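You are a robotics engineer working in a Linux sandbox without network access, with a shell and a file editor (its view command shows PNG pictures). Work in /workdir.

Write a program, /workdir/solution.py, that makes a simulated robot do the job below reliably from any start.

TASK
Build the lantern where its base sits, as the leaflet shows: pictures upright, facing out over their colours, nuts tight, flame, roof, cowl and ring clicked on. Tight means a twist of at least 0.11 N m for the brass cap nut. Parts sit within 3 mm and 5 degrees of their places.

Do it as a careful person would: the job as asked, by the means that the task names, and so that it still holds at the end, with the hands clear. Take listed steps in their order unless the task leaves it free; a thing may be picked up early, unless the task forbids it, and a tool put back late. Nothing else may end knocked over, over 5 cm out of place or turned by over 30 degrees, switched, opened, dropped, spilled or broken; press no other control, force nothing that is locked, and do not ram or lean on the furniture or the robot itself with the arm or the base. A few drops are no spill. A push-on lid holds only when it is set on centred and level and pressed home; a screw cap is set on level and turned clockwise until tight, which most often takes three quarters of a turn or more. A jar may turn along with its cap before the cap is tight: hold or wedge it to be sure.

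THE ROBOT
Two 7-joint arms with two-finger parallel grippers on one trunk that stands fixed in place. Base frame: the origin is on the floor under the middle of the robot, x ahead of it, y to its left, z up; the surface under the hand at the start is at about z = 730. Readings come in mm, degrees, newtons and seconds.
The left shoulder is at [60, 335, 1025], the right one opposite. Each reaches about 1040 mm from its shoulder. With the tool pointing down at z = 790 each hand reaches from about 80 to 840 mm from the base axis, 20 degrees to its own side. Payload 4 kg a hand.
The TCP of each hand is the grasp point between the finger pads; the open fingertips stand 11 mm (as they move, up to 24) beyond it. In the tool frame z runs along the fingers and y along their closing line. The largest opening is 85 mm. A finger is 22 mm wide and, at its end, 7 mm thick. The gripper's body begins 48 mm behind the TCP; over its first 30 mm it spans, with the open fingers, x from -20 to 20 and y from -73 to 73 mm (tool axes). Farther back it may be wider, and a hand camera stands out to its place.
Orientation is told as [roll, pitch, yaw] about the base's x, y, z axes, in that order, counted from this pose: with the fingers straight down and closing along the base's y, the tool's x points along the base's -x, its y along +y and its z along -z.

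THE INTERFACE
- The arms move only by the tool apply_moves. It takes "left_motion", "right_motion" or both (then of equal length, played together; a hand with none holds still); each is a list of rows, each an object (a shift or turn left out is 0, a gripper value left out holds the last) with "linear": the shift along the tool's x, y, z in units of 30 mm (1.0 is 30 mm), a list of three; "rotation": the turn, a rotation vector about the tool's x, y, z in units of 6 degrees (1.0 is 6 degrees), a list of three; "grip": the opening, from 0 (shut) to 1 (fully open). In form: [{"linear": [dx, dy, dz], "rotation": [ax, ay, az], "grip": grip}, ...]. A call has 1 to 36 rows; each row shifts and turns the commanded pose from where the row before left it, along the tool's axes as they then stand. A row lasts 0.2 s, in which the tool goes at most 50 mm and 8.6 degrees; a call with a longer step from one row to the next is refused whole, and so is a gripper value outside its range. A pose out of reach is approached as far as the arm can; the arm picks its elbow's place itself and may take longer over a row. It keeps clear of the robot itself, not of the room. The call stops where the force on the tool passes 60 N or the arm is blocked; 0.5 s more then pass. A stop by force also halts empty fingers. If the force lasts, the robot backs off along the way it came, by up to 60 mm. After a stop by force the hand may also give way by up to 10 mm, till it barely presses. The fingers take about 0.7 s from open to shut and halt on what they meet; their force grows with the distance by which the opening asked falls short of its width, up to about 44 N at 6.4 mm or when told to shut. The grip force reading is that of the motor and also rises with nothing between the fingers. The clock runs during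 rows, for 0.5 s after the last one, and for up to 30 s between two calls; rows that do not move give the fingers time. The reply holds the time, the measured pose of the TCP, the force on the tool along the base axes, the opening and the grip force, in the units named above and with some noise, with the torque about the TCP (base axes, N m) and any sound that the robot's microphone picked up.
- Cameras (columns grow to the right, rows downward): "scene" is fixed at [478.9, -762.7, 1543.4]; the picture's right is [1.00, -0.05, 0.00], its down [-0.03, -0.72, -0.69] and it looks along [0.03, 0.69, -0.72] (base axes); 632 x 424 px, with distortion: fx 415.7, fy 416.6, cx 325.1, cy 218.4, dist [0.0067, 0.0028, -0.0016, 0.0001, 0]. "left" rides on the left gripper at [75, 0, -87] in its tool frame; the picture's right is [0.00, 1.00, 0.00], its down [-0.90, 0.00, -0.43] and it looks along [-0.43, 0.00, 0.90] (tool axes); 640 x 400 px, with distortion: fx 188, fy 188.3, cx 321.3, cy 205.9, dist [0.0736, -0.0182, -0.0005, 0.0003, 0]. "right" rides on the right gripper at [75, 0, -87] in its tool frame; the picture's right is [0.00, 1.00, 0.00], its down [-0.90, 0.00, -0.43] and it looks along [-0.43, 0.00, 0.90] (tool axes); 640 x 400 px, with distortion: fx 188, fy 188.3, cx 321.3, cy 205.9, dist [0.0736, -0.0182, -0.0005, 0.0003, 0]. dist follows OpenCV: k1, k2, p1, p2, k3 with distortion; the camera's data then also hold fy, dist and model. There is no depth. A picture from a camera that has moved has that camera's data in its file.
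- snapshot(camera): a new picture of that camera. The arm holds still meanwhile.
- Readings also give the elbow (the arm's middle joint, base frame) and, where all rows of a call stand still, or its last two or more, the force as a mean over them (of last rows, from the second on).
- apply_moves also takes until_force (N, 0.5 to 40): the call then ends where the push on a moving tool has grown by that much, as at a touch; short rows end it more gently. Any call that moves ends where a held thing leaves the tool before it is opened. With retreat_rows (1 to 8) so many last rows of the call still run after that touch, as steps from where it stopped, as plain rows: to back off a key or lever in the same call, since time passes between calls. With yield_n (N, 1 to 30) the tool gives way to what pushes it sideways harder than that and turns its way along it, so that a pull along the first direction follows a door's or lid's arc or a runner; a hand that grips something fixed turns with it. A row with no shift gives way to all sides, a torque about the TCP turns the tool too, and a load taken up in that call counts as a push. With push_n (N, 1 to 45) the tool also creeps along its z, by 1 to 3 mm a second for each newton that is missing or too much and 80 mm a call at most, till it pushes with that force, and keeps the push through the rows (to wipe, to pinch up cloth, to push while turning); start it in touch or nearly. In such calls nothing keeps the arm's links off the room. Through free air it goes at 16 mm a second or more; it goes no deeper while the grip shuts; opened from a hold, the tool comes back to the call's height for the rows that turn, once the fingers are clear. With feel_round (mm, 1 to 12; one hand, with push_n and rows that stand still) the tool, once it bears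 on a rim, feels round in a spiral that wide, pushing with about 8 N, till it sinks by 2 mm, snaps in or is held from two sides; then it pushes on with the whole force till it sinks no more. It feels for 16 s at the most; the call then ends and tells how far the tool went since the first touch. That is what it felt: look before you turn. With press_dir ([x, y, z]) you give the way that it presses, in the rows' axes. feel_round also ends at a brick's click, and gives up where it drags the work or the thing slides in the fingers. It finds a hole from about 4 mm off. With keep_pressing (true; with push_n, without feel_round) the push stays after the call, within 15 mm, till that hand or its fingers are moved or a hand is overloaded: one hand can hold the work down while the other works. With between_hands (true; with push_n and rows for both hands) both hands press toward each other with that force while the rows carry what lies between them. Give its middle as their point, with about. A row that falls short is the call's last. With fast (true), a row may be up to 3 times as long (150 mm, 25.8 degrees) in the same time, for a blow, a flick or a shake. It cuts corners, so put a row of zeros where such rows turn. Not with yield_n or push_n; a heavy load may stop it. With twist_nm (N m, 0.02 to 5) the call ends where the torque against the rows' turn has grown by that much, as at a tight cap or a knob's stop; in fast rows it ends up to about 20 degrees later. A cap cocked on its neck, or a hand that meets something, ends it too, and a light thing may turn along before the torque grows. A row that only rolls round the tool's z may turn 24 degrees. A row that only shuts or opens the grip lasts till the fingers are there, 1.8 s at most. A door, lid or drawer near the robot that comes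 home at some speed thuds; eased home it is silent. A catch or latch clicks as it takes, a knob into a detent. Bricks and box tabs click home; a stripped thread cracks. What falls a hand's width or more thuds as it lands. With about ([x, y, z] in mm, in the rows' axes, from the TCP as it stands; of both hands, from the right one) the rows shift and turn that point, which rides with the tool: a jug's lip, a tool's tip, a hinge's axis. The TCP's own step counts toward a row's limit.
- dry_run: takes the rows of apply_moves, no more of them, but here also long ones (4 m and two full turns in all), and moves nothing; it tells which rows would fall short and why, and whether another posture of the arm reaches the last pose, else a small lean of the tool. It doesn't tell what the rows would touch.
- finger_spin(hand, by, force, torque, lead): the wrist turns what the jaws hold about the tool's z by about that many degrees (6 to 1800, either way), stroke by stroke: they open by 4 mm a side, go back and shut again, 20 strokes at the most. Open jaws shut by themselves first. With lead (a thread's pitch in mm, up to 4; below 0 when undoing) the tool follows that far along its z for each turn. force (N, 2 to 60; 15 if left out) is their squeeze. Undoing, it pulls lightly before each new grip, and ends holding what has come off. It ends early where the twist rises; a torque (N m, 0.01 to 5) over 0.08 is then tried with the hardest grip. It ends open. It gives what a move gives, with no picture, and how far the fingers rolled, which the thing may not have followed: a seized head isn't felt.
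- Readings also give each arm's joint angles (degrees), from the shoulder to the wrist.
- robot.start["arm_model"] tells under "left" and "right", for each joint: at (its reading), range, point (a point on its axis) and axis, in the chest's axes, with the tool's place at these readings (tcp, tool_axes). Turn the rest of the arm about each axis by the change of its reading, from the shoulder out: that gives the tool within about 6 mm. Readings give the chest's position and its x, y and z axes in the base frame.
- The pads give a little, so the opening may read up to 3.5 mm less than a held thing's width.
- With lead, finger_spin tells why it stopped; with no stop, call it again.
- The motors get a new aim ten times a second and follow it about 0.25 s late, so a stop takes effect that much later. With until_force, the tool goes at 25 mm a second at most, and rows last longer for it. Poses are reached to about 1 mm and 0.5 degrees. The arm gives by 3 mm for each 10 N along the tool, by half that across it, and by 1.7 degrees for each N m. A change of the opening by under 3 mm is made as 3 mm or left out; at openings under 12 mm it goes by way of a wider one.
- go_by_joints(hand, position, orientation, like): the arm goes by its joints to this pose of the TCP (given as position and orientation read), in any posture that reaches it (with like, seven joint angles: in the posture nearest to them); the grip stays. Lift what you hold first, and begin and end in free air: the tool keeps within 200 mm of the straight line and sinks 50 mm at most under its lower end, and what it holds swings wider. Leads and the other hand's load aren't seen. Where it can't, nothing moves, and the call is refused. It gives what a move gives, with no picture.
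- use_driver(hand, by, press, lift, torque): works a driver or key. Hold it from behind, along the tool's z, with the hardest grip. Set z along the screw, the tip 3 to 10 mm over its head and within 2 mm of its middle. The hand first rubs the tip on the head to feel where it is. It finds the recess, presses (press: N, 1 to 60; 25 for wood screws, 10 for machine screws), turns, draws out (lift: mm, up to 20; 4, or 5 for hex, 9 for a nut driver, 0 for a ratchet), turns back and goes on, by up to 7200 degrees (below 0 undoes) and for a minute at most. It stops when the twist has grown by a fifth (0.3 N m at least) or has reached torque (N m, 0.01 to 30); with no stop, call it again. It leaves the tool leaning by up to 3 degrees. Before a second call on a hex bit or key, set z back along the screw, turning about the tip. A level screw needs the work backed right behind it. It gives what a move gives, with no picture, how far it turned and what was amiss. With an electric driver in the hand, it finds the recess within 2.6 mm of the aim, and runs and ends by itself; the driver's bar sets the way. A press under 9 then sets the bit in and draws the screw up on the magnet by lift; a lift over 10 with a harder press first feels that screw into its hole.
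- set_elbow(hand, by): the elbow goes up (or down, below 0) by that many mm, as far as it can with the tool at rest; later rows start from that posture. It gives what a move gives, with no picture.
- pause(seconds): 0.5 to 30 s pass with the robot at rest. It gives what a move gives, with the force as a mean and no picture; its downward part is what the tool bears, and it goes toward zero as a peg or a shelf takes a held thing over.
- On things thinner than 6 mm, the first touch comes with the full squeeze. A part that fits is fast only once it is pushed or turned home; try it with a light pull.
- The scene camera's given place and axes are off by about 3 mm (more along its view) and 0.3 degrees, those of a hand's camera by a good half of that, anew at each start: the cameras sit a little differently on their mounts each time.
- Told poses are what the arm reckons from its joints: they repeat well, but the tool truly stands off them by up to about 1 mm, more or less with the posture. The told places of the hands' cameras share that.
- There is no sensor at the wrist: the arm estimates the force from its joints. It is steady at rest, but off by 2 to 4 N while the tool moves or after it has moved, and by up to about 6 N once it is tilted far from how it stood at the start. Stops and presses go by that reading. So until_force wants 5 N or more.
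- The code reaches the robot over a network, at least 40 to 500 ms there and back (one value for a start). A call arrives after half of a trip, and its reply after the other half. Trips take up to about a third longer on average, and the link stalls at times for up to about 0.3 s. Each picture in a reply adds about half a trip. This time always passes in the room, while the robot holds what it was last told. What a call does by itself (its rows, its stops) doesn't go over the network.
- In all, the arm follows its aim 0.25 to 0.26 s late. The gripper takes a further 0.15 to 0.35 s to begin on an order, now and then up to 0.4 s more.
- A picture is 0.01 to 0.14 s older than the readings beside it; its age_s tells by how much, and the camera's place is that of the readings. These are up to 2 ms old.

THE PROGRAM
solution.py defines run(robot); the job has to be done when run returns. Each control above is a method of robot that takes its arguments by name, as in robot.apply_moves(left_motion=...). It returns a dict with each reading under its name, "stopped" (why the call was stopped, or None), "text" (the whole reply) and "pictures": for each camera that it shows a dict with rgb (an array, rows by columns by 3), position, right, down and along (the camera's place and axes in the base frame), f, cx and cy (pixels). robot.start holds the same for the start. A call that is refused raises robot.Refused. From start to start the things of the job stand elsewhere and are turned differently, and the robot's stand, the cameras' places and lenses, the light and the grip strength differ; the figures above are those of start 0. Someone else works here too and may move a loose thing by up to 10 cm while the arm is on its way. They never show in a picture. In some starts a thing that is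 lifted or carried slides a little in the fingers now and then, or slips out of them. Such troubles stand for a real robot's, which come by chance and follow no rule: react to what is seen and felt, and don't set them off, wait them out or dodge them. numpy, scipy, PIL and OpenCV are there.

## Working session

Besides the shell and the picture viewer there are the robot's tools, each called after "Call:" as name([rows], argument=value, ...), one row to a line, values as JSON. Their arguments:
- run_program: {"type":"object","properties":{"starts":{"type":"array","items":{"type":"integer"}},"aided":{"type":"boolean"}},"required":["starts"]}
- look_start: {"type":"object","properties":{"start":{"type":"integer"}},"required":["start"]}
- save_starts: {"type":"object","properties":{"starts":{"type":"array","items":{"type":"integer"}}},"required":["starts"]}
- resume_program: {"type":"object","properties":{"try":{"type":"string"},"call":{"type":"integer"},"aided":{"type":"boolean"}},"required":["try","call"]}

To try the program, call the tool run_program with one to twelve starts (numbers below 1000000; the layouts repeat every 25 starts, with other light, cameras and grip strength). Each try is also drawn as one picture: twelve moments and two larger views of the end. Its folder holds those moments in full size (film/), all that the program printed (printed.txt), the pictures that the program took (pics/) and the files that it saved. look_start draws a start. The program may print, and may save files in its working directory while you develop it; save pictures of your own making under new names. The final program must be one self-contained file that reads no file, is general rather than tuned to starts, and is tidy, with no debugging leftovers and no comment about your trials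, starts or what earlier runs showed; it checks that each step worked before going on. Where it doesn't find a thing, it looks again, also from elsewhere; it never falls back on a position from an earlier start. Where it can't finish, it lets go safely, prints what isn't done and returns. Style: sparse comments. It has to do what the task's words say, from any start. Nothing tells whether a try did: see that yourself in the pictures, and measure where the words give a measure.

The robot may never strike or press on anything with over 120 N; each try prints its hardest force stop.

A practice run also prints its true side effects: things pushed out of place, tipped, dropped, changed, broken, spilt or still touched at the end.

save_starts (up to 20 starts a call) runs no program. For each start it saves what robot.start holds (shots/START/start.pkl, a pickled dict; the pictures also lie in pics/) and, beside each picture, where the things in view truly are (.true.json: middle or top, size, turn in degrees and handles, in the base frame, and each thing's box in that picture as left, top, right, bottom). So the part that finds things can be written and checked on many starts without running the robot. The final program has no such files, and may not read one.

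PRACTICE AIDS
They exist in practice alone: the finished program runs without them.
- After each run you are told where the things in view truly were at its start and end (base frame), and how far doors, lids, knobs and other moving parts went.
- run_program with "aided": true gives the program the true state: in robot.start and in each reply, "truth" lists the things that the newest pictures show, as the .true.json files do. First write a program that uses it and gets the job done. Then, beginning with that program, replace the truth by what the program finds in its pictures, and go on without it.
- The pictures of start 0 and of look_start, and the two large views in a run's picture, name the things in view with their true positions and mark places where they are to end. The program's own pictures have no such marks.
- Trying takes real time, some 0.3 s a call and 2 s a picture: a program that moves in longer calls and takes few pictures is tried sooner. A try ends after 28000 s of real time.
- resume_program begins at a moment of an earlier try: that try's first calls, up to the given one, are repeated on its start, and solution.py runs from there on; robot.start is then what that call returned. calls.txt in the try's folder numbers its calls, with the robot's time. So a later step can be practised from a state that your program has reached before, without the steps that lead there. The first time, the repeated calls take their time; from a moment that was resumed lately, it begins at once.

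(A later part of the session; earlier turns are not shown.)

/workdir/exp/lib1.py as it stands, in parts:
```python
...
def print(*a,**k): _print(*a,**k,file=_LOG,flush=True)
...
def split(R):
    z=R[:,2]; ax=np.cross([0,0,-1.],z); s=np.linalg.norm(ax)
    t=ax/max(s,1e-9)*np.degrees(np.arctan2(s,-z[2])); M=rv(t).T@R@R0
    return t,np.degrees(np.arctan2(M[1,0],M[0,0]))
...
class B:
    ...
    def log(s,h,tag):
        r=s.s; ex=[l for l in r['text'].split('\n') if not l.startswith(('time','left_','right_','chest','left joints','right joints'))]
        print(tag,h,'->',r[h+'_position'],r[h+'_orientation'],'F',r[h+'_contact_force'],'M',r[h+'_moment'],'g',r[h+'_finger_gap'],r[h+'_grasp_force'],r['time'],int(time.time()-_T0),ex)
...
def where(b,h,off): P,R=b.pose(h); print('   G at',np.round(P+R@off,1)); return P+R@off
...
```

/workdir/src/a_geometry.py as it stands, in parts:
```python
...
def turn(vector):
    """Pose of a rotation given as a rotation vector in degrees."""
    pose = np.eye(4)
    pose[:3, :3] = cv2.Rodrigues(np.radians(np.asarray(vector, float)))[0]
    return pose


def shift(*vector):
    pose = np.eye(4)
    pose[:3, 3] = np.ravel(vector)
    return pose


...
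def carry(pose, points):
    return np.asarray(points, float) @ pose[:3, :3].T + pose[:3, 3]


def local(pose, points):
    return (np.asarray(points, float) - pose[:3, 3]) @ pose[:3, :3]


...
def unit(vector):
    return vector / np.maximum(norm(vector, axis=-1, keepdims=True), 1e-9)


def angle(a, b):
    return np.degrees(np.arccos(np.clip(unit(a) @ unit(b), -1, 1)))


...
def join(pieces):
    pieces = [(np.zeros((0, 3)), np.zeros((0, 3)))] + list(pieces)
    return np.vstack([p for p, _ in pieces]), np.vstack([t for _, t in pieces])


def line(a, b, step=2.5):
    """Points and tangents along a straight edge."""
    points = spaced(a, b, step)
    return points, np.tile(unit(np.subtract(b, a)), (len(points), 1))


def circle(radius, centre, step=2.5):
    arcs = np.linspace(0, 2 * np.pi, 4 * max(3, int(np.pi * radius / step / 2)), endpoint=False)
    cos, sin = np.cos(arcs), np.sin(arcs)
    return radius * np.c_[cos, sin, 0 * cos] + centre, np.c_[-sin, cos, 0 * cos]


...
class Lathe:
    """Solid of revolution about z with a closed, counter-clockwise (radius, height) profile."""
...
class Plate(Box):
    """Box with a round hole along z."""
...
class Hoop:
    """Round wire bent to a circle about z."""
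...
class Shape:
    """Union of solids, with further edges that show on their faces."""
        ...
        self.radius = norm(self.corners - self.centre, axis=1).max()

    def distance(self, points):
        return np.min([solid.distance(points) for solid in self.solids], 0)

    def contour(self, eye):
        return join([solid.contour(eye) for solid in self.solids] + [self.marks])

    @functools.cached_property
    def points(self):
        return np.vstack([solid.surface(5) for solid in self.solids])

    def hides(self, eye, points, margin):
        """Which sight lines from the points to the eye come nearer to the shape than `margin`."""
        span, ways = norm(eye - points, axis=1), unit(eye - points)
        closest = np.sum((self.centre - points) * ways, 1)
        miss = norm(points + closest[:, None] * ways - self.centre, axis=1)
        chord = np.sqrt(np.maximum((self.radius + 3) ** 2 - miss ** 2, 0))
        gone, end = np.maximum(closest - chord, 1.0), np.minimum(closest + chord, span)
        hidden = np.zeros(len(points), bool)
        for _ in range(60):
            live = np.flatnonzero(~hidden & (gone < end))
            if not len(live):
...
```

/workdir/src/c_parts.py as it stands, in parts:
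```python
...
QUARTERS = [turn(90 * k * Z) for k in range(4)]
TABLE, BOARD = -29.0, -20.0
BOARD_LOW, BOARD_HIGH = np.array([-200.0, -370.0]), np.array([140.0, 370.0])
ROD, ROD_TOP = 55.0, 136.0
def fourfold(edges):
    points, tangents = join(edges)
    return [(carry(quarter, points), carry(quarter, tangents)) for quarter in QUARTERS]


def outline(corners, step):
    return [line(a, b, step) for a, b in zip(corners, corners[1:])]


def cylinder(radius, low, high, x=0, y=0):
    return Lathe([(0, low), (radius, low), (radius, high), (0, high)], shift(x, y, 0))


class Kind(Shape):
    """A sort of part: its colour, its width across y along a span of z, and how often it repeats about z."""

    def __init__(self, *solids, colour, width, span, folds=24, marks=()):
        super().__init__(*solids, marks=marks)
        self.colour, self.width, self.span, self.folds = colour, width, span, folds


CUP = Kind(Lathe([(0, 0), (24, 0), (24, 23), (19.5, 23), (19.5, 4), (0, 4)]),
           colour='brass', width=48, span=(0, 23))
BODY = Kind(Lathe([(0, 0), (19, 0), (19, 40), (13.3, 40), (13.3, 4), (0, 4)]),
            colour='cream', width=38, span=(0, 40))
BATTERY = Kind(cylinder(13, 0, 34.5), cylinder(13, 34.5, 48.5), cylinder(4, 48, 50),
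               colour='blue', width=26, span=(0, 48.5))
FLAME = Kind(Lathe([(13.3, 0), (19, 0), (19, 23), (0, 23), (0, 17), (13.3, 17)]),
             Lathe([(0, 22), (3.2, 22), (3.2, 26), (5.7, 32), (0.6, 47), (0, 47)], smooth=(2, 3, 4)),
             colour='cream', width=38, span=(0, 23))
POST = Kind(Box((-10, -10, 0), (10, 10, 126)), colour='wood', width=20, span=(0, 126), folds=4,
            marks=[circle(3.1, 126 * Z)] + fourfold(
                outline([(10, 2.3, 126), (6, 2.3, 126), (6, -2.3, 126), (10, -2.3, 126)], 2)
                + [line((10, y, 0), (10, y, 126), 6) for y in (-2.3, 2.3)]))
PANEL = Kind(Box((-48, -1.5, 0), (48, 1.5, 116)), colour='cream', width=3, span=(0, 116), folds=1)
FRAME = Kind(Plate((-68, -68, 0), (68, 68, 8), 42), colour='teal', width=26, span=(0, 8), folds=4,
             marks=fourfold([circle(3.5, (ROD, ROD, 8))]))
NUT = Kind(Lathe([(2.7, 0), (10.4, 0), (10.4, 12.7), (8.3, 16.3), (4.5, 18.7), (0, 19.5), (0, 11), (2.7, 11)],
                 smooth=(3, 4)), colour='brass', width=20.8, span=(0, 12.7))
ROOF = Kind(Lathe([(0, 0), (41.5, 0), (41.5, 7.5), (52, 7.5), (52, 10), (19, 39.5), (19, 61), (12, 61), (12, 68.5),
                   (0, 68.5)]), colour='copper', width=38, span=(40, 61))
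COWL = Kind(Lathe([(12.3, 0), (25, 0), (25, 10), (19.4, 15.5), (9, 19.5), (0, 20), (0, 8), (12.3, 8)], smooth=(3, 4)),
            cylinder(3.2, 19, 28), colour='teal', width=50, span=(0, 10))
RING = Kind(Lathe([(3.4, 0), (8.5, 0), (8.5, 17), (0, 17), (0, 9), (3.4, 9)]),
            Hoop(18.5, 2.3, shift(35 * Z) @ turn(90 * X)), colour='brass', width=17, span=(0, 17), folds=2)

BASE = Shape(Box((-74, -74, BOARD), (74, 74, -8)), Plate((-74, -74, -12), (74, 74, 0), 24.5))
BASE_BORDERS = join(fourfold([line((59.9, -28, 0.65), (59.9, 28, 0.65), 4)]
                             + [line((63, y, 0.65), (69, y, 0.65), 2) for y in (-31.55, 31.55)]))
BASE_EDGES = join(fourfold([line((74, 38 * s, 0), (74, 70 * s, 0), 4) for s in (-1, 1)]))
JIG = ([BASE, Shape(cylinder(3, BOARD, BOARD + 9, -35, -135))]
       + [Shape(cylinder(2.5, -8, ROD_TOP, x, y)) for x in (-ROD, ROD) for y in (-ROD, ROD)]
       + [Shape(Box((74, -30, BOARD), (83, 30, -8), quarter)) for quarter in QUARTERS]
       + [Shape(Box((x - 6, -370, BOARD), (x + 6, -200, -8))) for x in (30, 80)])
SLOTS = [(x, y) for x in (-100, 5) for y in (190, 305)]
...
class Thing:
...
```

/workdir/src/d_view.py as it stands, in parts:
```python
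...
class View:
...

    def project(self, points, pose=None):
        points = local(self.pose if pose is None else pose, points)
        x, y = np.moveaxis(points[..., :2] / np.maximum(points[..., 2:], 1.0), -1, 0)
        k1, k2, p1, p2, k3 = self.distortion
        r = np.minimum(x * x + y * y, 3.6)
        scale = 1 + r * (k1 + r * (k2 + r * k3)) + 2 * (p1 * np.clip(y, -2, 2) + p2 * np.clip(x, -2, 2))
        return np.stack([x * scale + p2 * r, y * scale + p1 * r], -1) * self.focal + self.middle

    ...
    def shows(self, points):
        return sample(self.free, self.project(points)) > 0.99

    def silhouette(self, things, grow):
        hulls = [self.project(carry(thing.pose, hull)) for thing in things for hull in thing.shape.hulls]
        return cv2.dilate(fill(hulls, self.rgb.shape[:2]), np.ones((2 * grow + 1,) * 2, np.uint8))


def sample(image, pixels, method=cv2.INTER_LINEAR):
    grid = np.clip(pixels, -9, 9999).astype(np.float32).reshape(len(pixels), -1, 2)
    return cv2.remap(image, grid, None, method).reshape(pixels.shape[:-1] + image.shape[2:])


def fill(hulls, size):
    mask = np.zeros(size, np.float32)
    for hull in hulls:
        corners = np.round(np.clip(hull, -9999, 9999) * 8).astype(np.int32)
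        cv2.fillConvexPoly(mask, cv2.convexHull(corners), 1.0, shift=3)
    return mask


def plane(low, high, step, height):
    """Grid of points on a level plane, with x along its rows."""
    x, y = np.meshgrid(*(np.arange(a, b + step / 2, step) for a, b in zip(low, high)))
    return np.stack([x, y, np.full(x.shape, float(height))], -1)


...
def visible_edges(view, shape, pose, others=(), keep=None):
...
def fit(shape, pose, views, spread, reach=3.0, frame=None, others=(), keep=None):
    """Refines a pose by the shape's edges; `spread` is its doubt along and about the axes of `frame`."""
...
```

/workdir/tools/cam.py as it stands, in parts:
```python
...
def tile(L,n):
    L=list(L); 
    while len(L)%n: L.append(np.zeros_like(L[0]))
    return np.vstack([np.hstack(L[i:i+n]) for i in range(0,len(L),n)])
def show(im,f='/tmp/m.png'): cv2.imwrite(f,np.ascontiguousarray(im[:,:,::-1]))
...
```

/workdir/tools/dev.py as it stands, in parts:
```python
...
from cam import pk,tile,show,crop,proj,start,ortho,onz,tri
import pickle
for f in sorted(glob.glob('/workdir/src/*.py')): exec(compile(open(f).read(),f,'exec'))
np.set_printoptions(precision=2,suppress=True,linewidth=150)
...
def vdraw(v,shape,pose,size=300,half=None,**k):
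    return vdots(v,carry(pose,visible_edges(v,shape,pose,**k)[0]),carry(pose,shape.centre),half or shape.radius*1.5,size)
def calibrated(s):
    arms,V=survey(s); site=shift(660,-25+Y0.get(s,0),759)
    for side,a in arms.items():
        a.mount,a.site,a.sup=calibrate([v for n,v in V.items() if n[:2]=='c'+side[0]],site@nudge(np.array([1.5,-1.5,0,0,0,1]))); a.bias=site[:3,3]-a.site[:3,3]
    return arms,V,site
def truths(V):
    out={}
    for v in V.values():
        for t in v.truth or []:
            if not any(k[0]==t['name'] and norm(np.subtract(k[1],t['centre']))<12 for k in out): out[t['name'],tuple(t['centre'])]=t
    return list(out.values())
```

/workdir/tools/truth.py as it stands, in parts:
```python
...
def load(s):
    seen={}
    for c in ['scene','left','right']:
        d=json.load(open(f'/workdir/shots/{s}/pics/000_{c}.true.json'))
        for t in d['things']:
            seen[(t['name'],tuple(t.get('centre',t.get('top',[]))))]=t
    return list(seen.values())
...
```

View /tmp/m.png

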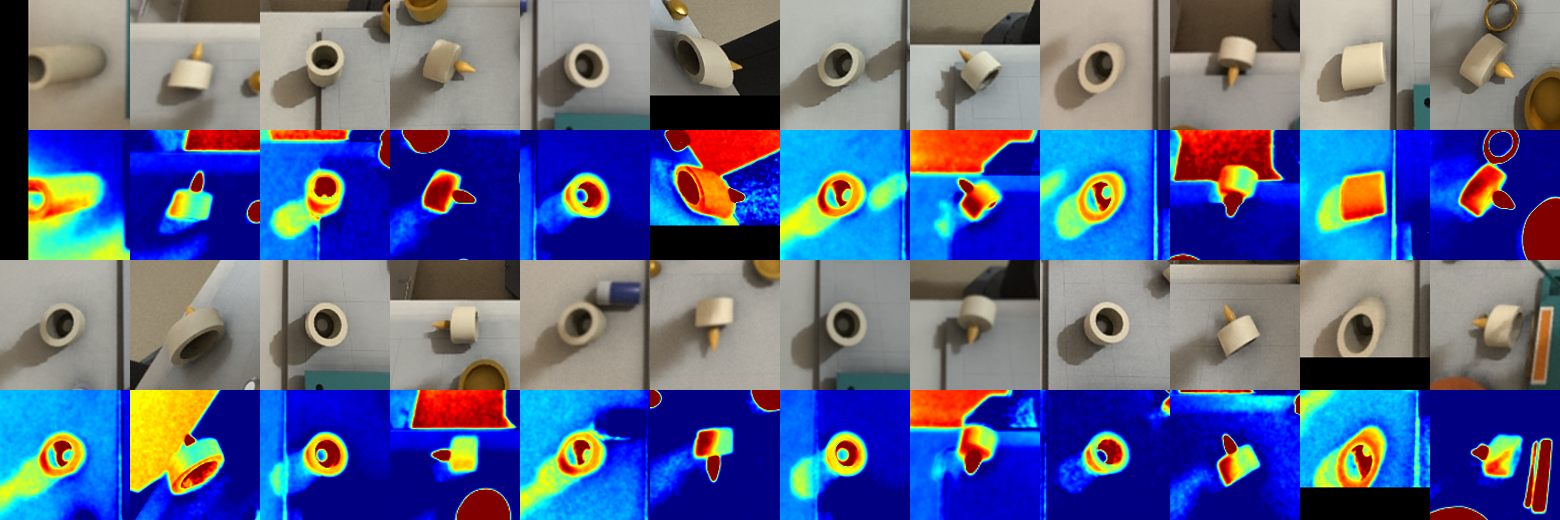

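```bash
cd /workdir && python3 - <<'E'
s=open('src/d_view.py').read()
s=s.replace('''    def project(self, points, pose=None):''','''    @functools.cached_property
    def tint(self):
        """Logarithms of red over green, of green over blue and of green."""
        red, green, blue = cv2.split(np.log(cv2.GaussianBlur(self.rgb, (0, 0), 0.7) + 4))
        return np.dstack([red - green, green - blue, green])

    def project(self, points, pose=None):''')
open('src/d_view.py','w').write(s)
s=open('src/c_parts.py').read()
s=s.replace('''    """A sort of part: its colour, its width across y along a span of z, and how often it repeats about z."""

    def __init__(self, *solids, colour, width, span, folds=24, marks=()):
        super().__init__(*solids, marks=marks)
        self.colour, self.width, self.span, self.folds = colour, width, span, folds
''','''    """A sort of part: it is gripped across y along a span of z, repeats `folds` times about z and rests at `tilts`."""

    def __init__(self, *solids, colour, width, span, tilts, folds=24, plain=(), marks=()):
        super().__init__(*solids, *plain, marks=marks)
        self.colour, self.coloured = colour, Shape(*solids)
        self.width, self.span, self.tilts, self.folds = width, span, tilts, folds
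''')
a=s.index('CUP ='); b=s.index('BASE =')
s=s[:a]+'''CUP = Kind(Lathe([(0, 0), (24, 0), (24, 23), (19.5, 23), (19.5, 4), (0, 4)]),
           colour='brass', width=48, span=(0, 23), tilts=(0, 90, 180))
BODY = Kind(Lathe([(0, 0), (19, 0), (19, 40), (13.3, 40), (13.3, 4), (0, 4)]),
            colour='cream', width=38, span=(0, 40), tilts=(0, 90, 180))
BATTERY = Kind(cylinder(13, 0, 34.5), plain=[cylinder(13, 34.5, 48.5), cylinder(4, 48, 50)],
               colour='blue', width=26, span=(0, 48.5), tilts=(0, 90))
FLAME = Kind(Lathe([(13.3, 0), (19, 0), (19, 23), (0, 23), (0, 17), (13.3, 17)]),
             plain=[Lathe([(0, 22), (3.2, 22), (3.2, 26), (5.7, 32), (0.6, 47), (0, 47)], smooth=(2, 3, 4))],
             colour='cream', width=38, span=(0, 23), tilts=(0, 90, 128))
POST = Kind(Box((-10, -10, 0), (10, 10, 126)),
            marks=[circle(3.1, 126 * Z)] + fourfold(
                outline([(10, 2.3, 126), (6, 2.3, 126), (6, -2.3, 126), (10, -2.3, 126)], 2)
                + [line((10, y, 0), (10, y, 126), 6) for y in (-2.3, 2.3)]),
            colour='wood', width=20, span=(0, 126), tilts=(0, 90), folds=4)
PANEL = Kind(Box((-48, -1.5, 0), (48, 1.5, 116)), colour='cream', width=3, span=(0, 116), tilts=(0,), folds=1)
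FRAME = Kind(Plate((-68, -68, 0), (68, 68, 8), 42), marks=fourfold([circle(3.5, (ROD, ROD, 8))]),
             colour='teal', width=26, span=(0, 8), tilts=(0,), folds=4)
NUT = Kind(Lathe([(2.7, 0), (10.4, 0), (10.4, 12.7), (8.3, 16.3), (4.5, 18.7), (0, 19.5), (0, 11), (2.7, 11)],
                 smooth=(3, 4)),
           colour='brass', width=20.8, span=(0, 12.7), tilts=(0, 90, 180))
ROOF = Kind(Lathe([(0, 0), (41.5, 0), (41.5, 7.5), (52, 7.5), (52, 10), (19, 39.5), (19, 61), (12, 61), (12, 68.5),
                   (0, 68.5)]),
            colour='copper', width=38, span=(40, 61), tilts=(0, 123))
COWL = Kind(Lathe([(12.3, 0), (25, 0), (25, 10), (19.4, 15.5), (9, 19.5), (0, 20), (0, 8), (12.3, 8)], smooth=(3, 4)),
            plain=[cylinder(3.2, 19, 28)], colour='teal', width=50, span=(0, 10), tilts=(0, 141))
RING = Kind(Lathe([(3.4, 0), (8.5, 0), (8.5, 17), (0, 17), (0, 9), (3.4, 9)]),
            Hoop(18.5, 2.3, shift(35 * Z) @ turn(90 * X)),
            colour='brass', width=17, span=(0, 17), tilts=(0, 95), folds=2)

'''+s[b:]
open('src/c_parts.py','w').write(s)
E
cat > src/e_find.py <<'E'


# ---------------------------------------------------------------- finding things

def ramp(values, low, high):
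    return np.clip((values - low) / (high - low), 0, 1)


def likeness(colour, tint):
    """How much each pixel looks like a colour, from its tint against the board's grey."""
    red, yellow, light = np.moveaxis(tint, -1, 0)
    return {'brass': lambda: ramp(yellow, 0.3, 0.6) * ramp(yellow - 1.3 * red, 0, 0.15),
            'copper': lambda: ramp(red, 0.3, 0.45) * ramp(yellow, 0.1, 0.3) * ramp(1.5 * red - yellow, 0, 0.15),
            'cream': lambda: (2 * ramp(yellow + 0.3 * red + 0.15 * np.clip(light, -0.5, 0.2), 0, 0.2)
                              * ramp(-yellow, -0.55, -0.35)),
            'wood': lambda: ramp(yellow, 0.15, 0.3) * ramp(red, 0.1, 0.2),
            'teal': lambda: ramp(-red, 0.15, 0.4) * ramp(-np.abs(yellow), -0.35, -0.2),
            'blue': lambda: ramp(-yellow, 0.1, 0.35) * ramp(-red, -0.3, -0.1),
            'magenta': lambda: ramp(red, 0.2, 0.5) * ramp(-yellow, 0, 0.25),
            'green': lambda: ramp(-red, 0.05, 0.25) * ramp(yellow, 0.15, 0.35),
            'orange': lambda: ramp(red, 0.15, 0.35) * ramp(yellow, 0.45, 0.7)}[colour]().astype(np.float32)


MARKS = ('blue', 'magenta', 'green', 'orange')


def correlate(image, template):
    return cv2.matchTemplate(image, template, cv2.TM_CCORR)


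def peak(scores):
    return np.unravel_index(np.argmax(scores), scores.shape)


def find_base(views, height):
    """Rough pose of the base from the four coloured marks round its teal top, or None."""
    step, best = 3.0, (0.4, None)
    grid = plane((300, -650), (1000, 650), step, height)
    around = plane((-84, -84), (84, 84), step, 0)
    for view in views:
        tint, seen = sample(view.tint, view.project(grid)), view.shows(grid)
        if seen.sum() < 2000:
            continue
        tint -= np.median(tint[seen], 0)
        layers = [likeness(colour, tint) * seen for colour in MARKS + ('teal',)]
        for yaw in range(0, 360, 3):
            areas = [(np.abs(local(turn(yaw * Z) @ quarter, around) - 66 * X) < (5, 30, 1)).all(2) for quarter in QUARTERS]
            areas.append(norm(around, axis=2) < 56)
            scores = sum(correlate(layer, np.float32(area / area.sum())) for layer, area in zip(layers, areas)) / 5
            scores *= 1 if view.arm else 0.7
            if scores.max() > best[0]:
                best = scores.max(), shift(grid[peak(scores)] + (84, 84, 0)) @ turn(yaw * Z)
    return best[1]


class Patch:
    """A view laid flat on a level grid, without the pixels that known things explain."""

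    def __init__(self, view, grid, known):
        self.view, self.grid, self.step = view, grid, grid[0, 1, 0] - grid[0, 0, 0]
        pixels = view.project(grid)
        self.tint = sample(view.tint, pixels) - np.float32(view.arm.grey)
        self.valid = np.float32(sample(view.free * (1 - view.silhouette(known, 1)), pixels) > 0.99)
        along_y, along_x = np.gradient(cv2.GaussianBlur(self.tint, (0, 0), 0.8) * np.float32((2, 2.5, 1)), axis=(0, 1))
        xx, xy, yy = (np.sum(a * b, 2) for a, b in [(along_x, along_x), (along_x, along_y), (along_y, along_y)])
        power = xx + yy
        self.grain = np.dstack([xx - yy, 2 * xy]) * (self.valid / (cv2.dilate(power, None) + 0.0006))[..., None]

    def flatten(self, points):
        eye, origin = self.view.eye, self.grid[0, 0]
        flat = eye + (points - eye) * (origin[2] - eye[2]) / np.minimum(points[:, 2:] - eye[2], -1)
        return (flat - origin)[:, :2] / self.step

    def contrast(self, colour, inside, band):
        """For each shift: the colour inside an outline less that round it, and the share of it in sight."""
        layer = likeness(colour, self.tint) * self.valid
        shares = [correlate(self.valid, area / (area.sum() + 1)) for area in (inside, band)]
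        means = [correlate(layer, area / (area.sum() + 1)) / (share + 0.02) for area, share in zip((inside, band), shares)]
        return np.tanh(means[0] - means[1]), np.maximum(shares[0] * shares[1], 0)

    def match(self, kind, pose, play):
        """How well the part at this pose explains the patch, for each shift by up to `play` cells."""
        size = np.subtract(self.valid.shape, 2 * play)
        whole, inside = (fill([self.flatten(carry(pose, hull)) - play for hull in shape.hulls], size)
                         for shape in (kind, kind.coloured))
        contrast, share = self.contrast(kind.colour, inside, cv2.dilate(whole, None, iterations=3) - whole)
        points, tangents = visible_edges(self.view, kind, pose)
        cells = self.flatten(carry(pose, points))
        x, y = unit(self.flatten(carry(pose, points + tangents)) - cells).T
        columns, rows = np.clip(np.round(cells - play), 0, size[::-1] - 1).astype(int).T
        template = np.zeros((*size, 2), np.float32)
        template[rows, columns] = np.c_[y * y - x * x, -2 * x * y]
        edges = correlate(self.grain, template) / (norm(template, axis=2).sum() + 15)
        return contrast * share + 2 * edges * np.sqrt(share), share


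def disc(radius, size):
    return np.float32(norm(plane((-size, -size), (size, size), 1, 0), axis=2) <= radius)


def pooled(results):
    scores, shares = np.sum(results, 0)
    return scores / (shares + 0.25)


class Scene:
    """What is known to stand where."""

    def __init__(self, site):
        self.site = site
        self.jig = [Thing(shape, site) for shape in JIG]
        self.parts = []

    def known(self, without=None, near=None, within=0):
        things = self.jig + [part for part in self.parts if part is not without and part.pose is not None]
        return [t for t in things if near is None or norm(t.centre - near) < within + t.shape.radius]

    def floor(self, points, grow=0):
        flat = local(self.site, points)[..., :2]
        on_board = ((flat > BOARD_LOW - grow) & (flat < BOARD_HIGH + grow)).all(-1)
        on_base = (np.abs(flat) < 74).all(-1)
        return self.site[2, 3] + np.select([on_base, on_board], [0, BOARD], TABLE)

    def level(self, spot, radius):
        return np.ptp(self.floor(circle(radius, spot, 9)[0])) < 1

    def laid(self, kind, attitude, spot, floor=None):
        """Pose of a part with its middle over the spot, lowered till it touches."""
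        pose = shift(spot) @ attitude @ shift(-kind.centre)
        points = carry(pose, kind.points)
        return shift(np.max((self.floor(points) if floor is None else floor) - points[:, 2]) * Z) @ pose

    def sightings(self, kind, views, count):
        """Spots where the views agree on a blob of the part's colour and size."""
        step, found = 3.0, []
        low, high = self.site[:2, 3] + (-290, -620), self.site[:2, 3] + (260, 500)
        radius, size = min(kind.width, 40) / 2 / step, 14
        inside, band = disc(0.8 * radius, size), disc(radius + 6, size) - disc(radius + 2, size)
        for height in TABLE, BOARD:
            grid = plane(low, high, step, self.site[2, 3] + height + min(kind.width / 2, 12))
            scores = pooled([Patch(view, grid, self.known()).contrast(kind.colour, inside, band) for view in views])
            tops = (scores == cv2.dilate(scores, np.ones((7, 7)))) & (scores > 0.12)
            found += zip(scores[tops], grid[size:-size, size:-size][tops])
        spots = []
        for _, spot in sorted(found, key=lambda sighting: -sighting[0]):
            if all(norm((spot - other)[:2]) > 15 for other in spots):
                spots.append(spot)
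        return spots[:count]

    def recognise(self, part, views, spot, play=16, thorough=False):
        """Best score and pose for the part lying about at the spot."""
        kind, step = part.shape, 0.8 if part.shape is NUT else 1.3
        floor, play = self.floor(spot), int(play / step)
        spot = np.array([*spot[:2], floor + min(kind.width / 2, kind.centre[2])])
        half = step * (play + int(1.7 * kind.radius / step) + 6)
        known = self.known(part, spot, 250)
        patches = [Patch(view, plane(spot[:2] - half, spot[:2] + half, step, spot[2]), known) for view in views]
        guesses = []
        for tilt in set(kind.tilts) | set(range(20, 180, 20) if thorough else ()):
            yaws = range(0, 360, 15) if tilt % 180 else range(0, 360 // kind.folds, 15)
            tried = []
            for yaw in yaws:
                pose = self.laid(kind, turn(yaw * Z) @ turn(tilt * X), spot, floor if tilt in kind.tilts else None)
                scores = pooled([patch.match(kind, pose, play) for patch in patches])
                row, column = np.subtract(peak(scores), play)
                tried.append((scores.max(), tilt in kind.tilts, shift(step * column, step * row, 0) @ pose))
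            guesses += [b for a, b, c in zip(tried[-1:] + tried, tried, tried[1:] + tried) if b[0] >= max(a[0], c[0])]
        results = []
        for _, resting, pose in sorted(guesses, key=lambda guess: -guess[0] - 0.15 * guess[1])[:7 if thorough else 3]:
            for steady in {resting, resting and not thorough}:
                spread = (3, 3, 0.3, 0.5, 0.5, 10) if steady else (3, 3, 3, 10, 10, 10)
                refined = fit(kind, pose, views, spread, 3, others=known)[0]
                refined, support = fit(kind, refined, views, spread, 1.5, others=known)
                score = pooled([patch.match(kind, refined, 1) for patch in patches]).max()
                results.append((score / 4 + support / 2 + 0.03 * steady, refined))
        return max(results, key=lambda result: result[0])

    def clearest(self, views, spot, count):
        probes, known = circle(14, spot, 9)[0], self.known(None, spot, 250)

        def worth(view):
            unhidden = view.shows(probes) & (sample(view.silhouette(known, 0), view.project(probes)) < 0.5)
            return np.mean(unhidden) ** 2 / norm(view.eye - spot)
        return sorted(views, key=worth)[-count:]

    def discover(self, parts, views):
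        """Gives the parts, all of one kind, the likeliest poses that the views offer."""
        results = [self.recognise(parts[0], self.clearest(views, spot, 3), spot)
                   for spot in self.sightings(parts[0].shape, views, len(parts) + 4)]
        self.results = results
        for score, pose in sorted(results, key=lambda result: -result[0]):
            missing = [part for part in parts if part.pose is None]
            centre = carry(pose, parts[0].shape.centre)
            taken = any(norm(other.centre - centre) < 15 for other in self.parts if other.pose is not None)
            if missing and score > 0.4 and not taken:
                missing[0].pose = pose
E
cat >> tools/dev.py <<'E'
NAMES={'cup':CUP,'body':BODY,'battery':BATTERY,'flame':FLAME,'cowl':COWL,'ring':RING,'nut':NUT,'roof':ROOF}
def mkscene(s):
    arms,V,site=calibrated(s); sc=Scene(site); hv=[v for v in V.values() if v.arm]
    P=carry(site,plane(BOARD_LOW,BOARD_HIGH,10,BOARD).reshape(-1,3))
    for a in arms.values(): a.grey=np.median(np.vstack([sample(v.tint,v.project(P))[v.shows(P)] for v in hv if v.arm is a]),0)
    sc.parts=[Thing(POST,site@shift(100,y,-20),'post') for y in(155,215,275,335)]+[Thing(PANEL,site@shift(x,y,-20)@turn(90*Z),'panel') for x,y in SLOTS]+[Thing(FRAME,site@shift(55,-285,-8),'frame')]
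    return arms,V,hv,sc
E
cat > tools/det.py <<'E'
import sys,time; sys.path.insert(0,'/workdir/tools')
from dev import *
cv2.setNumThreads(1)
L=[]
for s in map(int,sys.argv[2:]):
    arms,V,hv,sc=mkscene(s); T=truths(V); t0=time.time(); out=''
    for n in 'roof cup cowl battery flame body ring nut'.split():
        ps=[Thing(NAMES[n],None,n) for i in range(4 if n=='nut' else 1)]; sc.parts+=ps; sc.discover(ps,hv)
        r=sorted([x[0] for x in sc.results])[::-1]
        out+=' | %s %s'%(n,' '.join('%.0f'%(100*x) for x in r[:len(ps)+1]))
        for p in ps:
            if p.pose is None: L.append(np.zeros((130,130,3),np.uint8)); continue
            tt=[t for t in T if n in t['name']]
            if tt:
                t=min(tt,key=lambda t:norm(t['centre']-p.centre)); d=norm(t['centre']-p.centre); a=angle(p.pose[:3,2],Z)-t['tilt']
                if d>2 or abs(a)>5: out+=' (%.0fmm %.0f/%d)'%(d,a,t['tilt'])
            pose=p.pose; p.pose=None; v=sc.clearest(hv,carry(pose,p.shape.centre),1)[0]; p.pose=pose
            L.append(vdraw(v,p.shape,p.pose,130))
    print(s,int(time.time()-t0),out,flush=True)
    pickle.dump([(p.name,p.pose) for p in sc.parts],open(f'/workdir/tools/found{s}.pkl','wb'))
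show(tile(L,11),sys.argv[1])
E
export OMP_NUM_THREADS=1 OPENBLAS_NUM_THREADS=1; python3 tools/det.py /tmp/m1.png 1 2 4 5 6 8 & python3 tools/det.py /tmp/m2.png 9 10 12 19 22 23; wait
```

```text
1 44  | roof 39 37 | cup 71 36 (1mm 180/0) | cowl 77 16 | battery 63 62 | flame 27 18 | body 20 19 | ring 58 55 | nut 65 64 62 62 23
9 46  | roof 37 35 | cup 74 33 | cowl 83 26 | battery 49 | flame 24 23 | body 21 20 | ring 50 39 | nut 69 68 67 54 28 (127mm 0/0) (2mm -88/88)
10 47  | roof 33 30 | cup 81 30 (1mm 180/0) | cowl 81 31 | battery 58 | flame 31 17 | body 33 17 | ring 59 37 | nut 77 72 70 65 28 (206mm -180/180)
2 49  | roof 44 38 | cup 47 32 (9mm 159/21) | cowl 83 30 | battery 60 60 (2mm 1/0) | flame 29 22 | body 26 22 | ring 63 35 | nut 71 70 70 67 31 (219mm 0/0)
4 47  | roof 38 37 | cup 69 31 (2mm 180/0) | cowl 73 29 | battery 60 | flame 32 21 | body 35 20 | ring 40 39 | nut 62 61 59 49 48 (87mm 0/0) (2mm 0/0)
12 48  | roof 38 30 | cup 70 29 (1mm 179/0) | cowl 44 22 | battery 59 52 | flame 28 18 | body 34 20 | ring 51 35 | nut 64 62 61 56 30 (41mm -87/87) (1mm -87/87)
5 46  | roof 43 38 | cup 82 33 | cowl 89 30 | battery 54 | flame 31 19 | body 30 18 | ring 51 37 | nut 72 71 71 57 34 (329mm 180/0)
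19 46  | roof 39 36 | cup 78 27 | cowl 78 18 | battery 53 38 | flame 29 26 | body 30 23 | ring 41 37 | nut 70 68 65 65 48 (52mm 0/0)
22 44  | roof 39 38 | cup 82 25 | cowl 83 18 | battery 51 | flame 34 22 | body 31 22 | ring 40 35 | nut 71 69 69 56 46 (5mm 59/31)
6 47  | roof 39 37 | cup 72 30 (1mm 180/0) | cowl 81 31 | battery 49 | flame 30 28 | body 35 31 | ring 57 37 | nut 71 69 66 65 33 (326mm 0/0)
23 47  | roof 37 28 | cup 75 24 | cowl 51 29 | battery 50 | flame 29 21 | body 30 19 | ring 46 34 | nut 70 69 69 58 35 (126mm 90/0)
8 48  | roof 36 29 | cup 81 25 | cowl 78 27 | battery 50 39 | flame 34 22 | body 31 20 | ring 57 36 | nut 68 64 62 56 30 (113mm -30/30) (4mm 150/30)
```

```bash
cd /workdir && cat > /tmp/v.py <<'E'
import sys,time; sys.path.insert(0,'/workdir/tools')
from dev import *
L=[]
for s,n in [(1,'roof'),(1,'flame'),(9,'body'),(1,'cup'),(4,'ring'),(22,'nut')]:
    arms,V,hv,sc=mkscene(s); T=truths(V)
    p=Thing(NAMES[n],None,n); sp=sc.sightings(p.shape,hv,3); print(s,n,sp)
    spot=[np.array(t['centre']) for t in T if n in t['name'] and (n!='nut' or t['tilt']>20)]
    spot=spot[0] if spot else sp[0] if n=='roof' else carry(dict(pickle.load(open(f'/workdir/tools/found{s}.pkl','rb')))[n],p.shape.centre)
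    vs=sc.clearest(hv,spot,3); score,pose=sc.recognise(p,vs,spot)
    print(score,carry(pose,p.shape.centre),spot,pose[:3,2],[round(fit(p.shape,pose,[v],[1e-3]*6)[1],2) for v in vs])
    P=Patch(vs[-1],plane(spot[:2]-65,spot[:2]+65,1.3,spot[2]),sc.known())
    up=lambda a: cv2.resize(np.clip(a*255,0,255).astype(np.uint8),(200,200),interpolation=cv2.INTER_NEAREST)
    L.append(np.vstack([vdraw(v,p.shape,pose,200) for v in vs]+[up(np.dstack([likeness(p.shape.colour,P.tint)/2*P.valid,norm(P.grain,axis=2),1-P.valid]))]))
show(tile(L,6))
E
python3 /tmp/v.py
```

```text
1 roof [array([ 742., -319.,  751.]), array([ 751., -235.,  751.]), array([ 703., -277.,  742.])]
0.1987076173307394 [ 749.57 -305.13  769.55] [ 742. -319.  751.] [-0.84  0.   -0.55] [np.float64(0.17), np.float64(0.12), np.float64(0.12)]
1 flame [array([ 733., -151.,  742.]), array([ 733., -100.,  742.]), array([ 589., -151.,  742.])]
0.6719722607371938 [ 486.19 -392.72  758.1 ] [ 487. -393.  758.] [-1.    0.09  0.01] [np.float64(0.46), np.float64(0.47), np.float64(0.48)]
9 body [array([733.,  -1., 742.]), array([589.,  -1., 742.]), array([733.,  50., 742.])]
0.7502183119983451 [ 599.32 -406.71  750.93] [ 599. -407.  750.] [-0. -0.  1.] [np.float64(0.54), np.float64(0.53), np.float64(0.63)]
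1 cup [array([649., -49., 742.]), array([544., 158., 751.]), array([ 745., -157.,  751.])]
0.7142498485046923 [ 581.57 -347.07  750.79] [ 582. -347.  750.] [-0.  0. -1.] [np.float64(0.5), np.float64(0.55), np.float64(0.55)]
4 ring [array([610. , 143. , 747.5]), array([697. , 152. , 747.5]), array([451. ,  -7. , 738.5])]Traceback (most recent call last):
  File "/tmp/v.py", line 8, in <module>
    spot=spot[0] if spot else sp[0] if n=='roof' else carry(dict(pickle.load(open(f'/workdir/tools/found{s}.pkl','rb')))[n],p.shape.centre)
                                                      ~~~~~^^^^^^^^^^^^^^^^^^^^^^^^^^^^^^^^^^^^^^^^^^^^^^^^^^^^^^^^^^^^^^^^^^^^^^^^^^^^^^^^
  File "/workdir/src/a_geometry.py", line 37, in carry
    return np.asarray(points, float) @ pose[:3, :3].T + pose[:3, 3]
                                       ~~~~^^^^^^^^
TypeError: 'NoneType' object is not subscriptable
```

View /tmp/m.png

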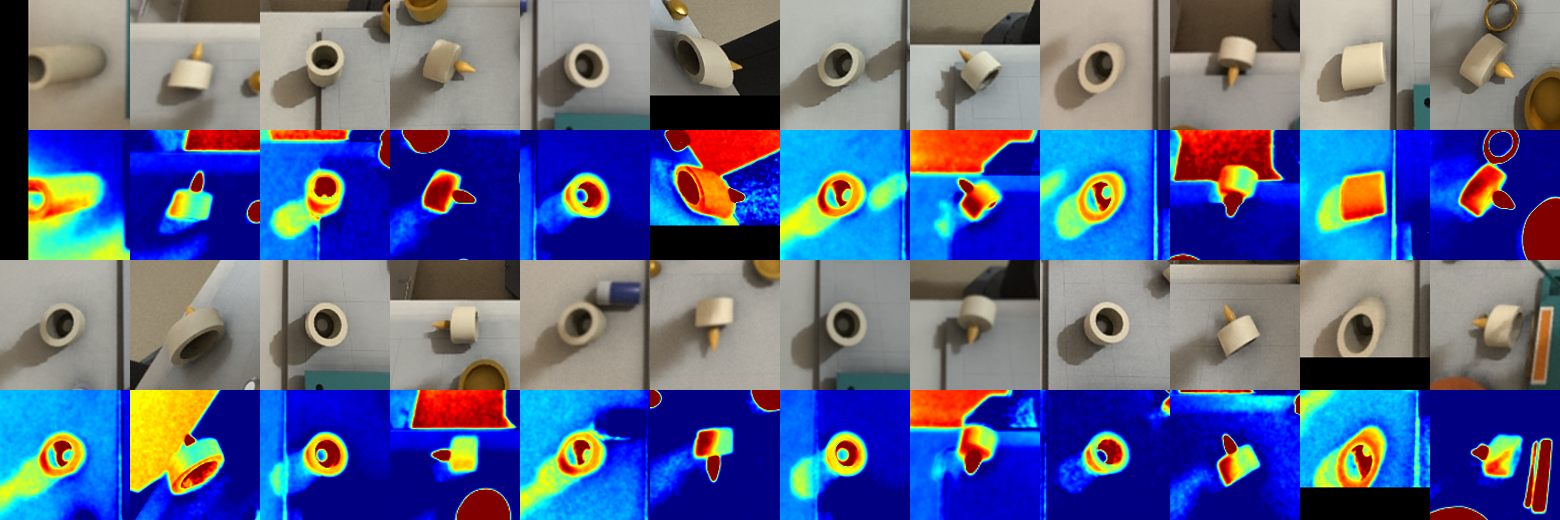

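```bash
cd /workdir && python3 - <<'E'
s=open('src/e_find.py').read()
s=s.replace('''        return np.tanh(means[0] - means[1]), np.maximum(shares[0] * shares[1], 0)
''','''        share = np.maximum(shares[0] * shares[1], 0)
        return np.tanh(means[0] - means[1]) * share, share
''')
s=s.replace("return contrast * share + 2 * edges","return contrast + 2 * edges")
s=s.replace('''        radius, size = min(kind.width, 40) / 2 / step, 14
''','''        radius = kind.solids[0].hulls[0][:, 1].max() / step
        size = int(radius) + 7
''').replace("disc(radius + 6, size) - disc(radius + 2, size)","disc(size, size) - disc(1.2 * radius + 1, size)")
s=s.replace('''                results.append((score / 4 + support / 2 + 0.03 * steady, refined))''','''                overturned = refined[2, 2] < -0.9 and kind is not NUT
                results.append((score / 4 + support / 2 + 0.03 * steady - 0.15 * overturned, refined))''')
open('src/e_find.py','w').write(s)
s=open('tools/dev.py').read()
s=s.replace("import pickle\n","import pickle,os\nif os.path.exists('/tmp/m.png'): os.remove('/tmp/m.png')\n",1)
open('tools/dev.py','w').write(s)
E
sed -i 's/if d>2 or abs(a)>5/if d<35 and (d>2.5 or abs(a)>5)/' tools/det.py
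export OMP_NUM_THREADS=1 OPENBLAS_NUM_THREADS=1; python3 tools/det.py /tmp/m1.png 1 2 4 5 6 8 & python3 tools/det.py /tmp/m2.png 9 10 12 19 22 23; wait; python3 -c "
import cv2,numpy as np; cv2.imwrite('/tmp/m.png',np.vstack([cv2.imread('/tmp/m1.png'),cv2.imread('/tmp/m2.png')]))"
```

```text
1 39  | roof 76 | cup 71 36 | cowl 77 | battery 63 | flame 67 28 | body 35 30 | ring 60 37 | nut 66 66 64 62
9 41  | roof 77 | cup 74 32 | cowl 83 | battery 50 50 | flame 77 43 | body 76 32 | ring 50 37 | nut 69 68 67 54 24 (2mm -88/88)
10 40  | roof 83 | cup 78 30 | cowl 81 31 | battery 55 | flame 73 48 | body 85 33 | ring 59 37 | nut 77 72 70 65 41
2 41  | roof 80 | cup 45 31 (8mm -21/21) | cowl 83 28 | battery 60 60 | flame 73 38 | body 46 37 (12mm 0/0) | ring 63 33 | nut 71 70 69 67 32
12 37  | roof 76 | cup 64 29 | cowl 44 | battery 59 | flame 68 33 | body 33 31 | ring 51 35 | nut 64 63 62 56 (1mm -87/87)
4 40  | roof 80 | cup 65 30 | cowl 73 29 | battery 60 | flame 63 46 | body 72 33 | ring 40 39 | nut 62 61 59 49 48
19 34  | roof 79 | cup 78 30 | cowl 78 | battery 53 | flame 66 48 | body 78 31 | ring 59 38 | nut 70 68 65 65
5 35  | roof 80 | cup 81 30 | cowl 89 30 | battery 53 | flame 79 35 | body 38 31 | ring 54 37 | nut 72 71 71 57 37
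22 33  | roof 88 | cup 82 25 | cowl 83 | battery 51 | flame 80 49 | body 88 33 | ring 40 35 | nut 71 69 69 56 46 (5mm 59/31)
6 35  | roof 78 | cup 71 31 | cowl 81 30 | battery 48 | flame 59 30 | body 34 33 | ring 57 39 | nut 69 68 66 63 43
23 38  | roof 77 25 | cup 75 24 | cowl 47 29 | battery 50 | flame 69 42 | body 74 29 | ring 46 33 | nut 70 69 69 58 35
8 38  | roof 74 22 | cup 81 23 | cowl 85 26 | battery 50 | flame 59 45 | body 68 66 | ring 59 36 | nut 68 64 62 56 30 (4mm 150/30)
```

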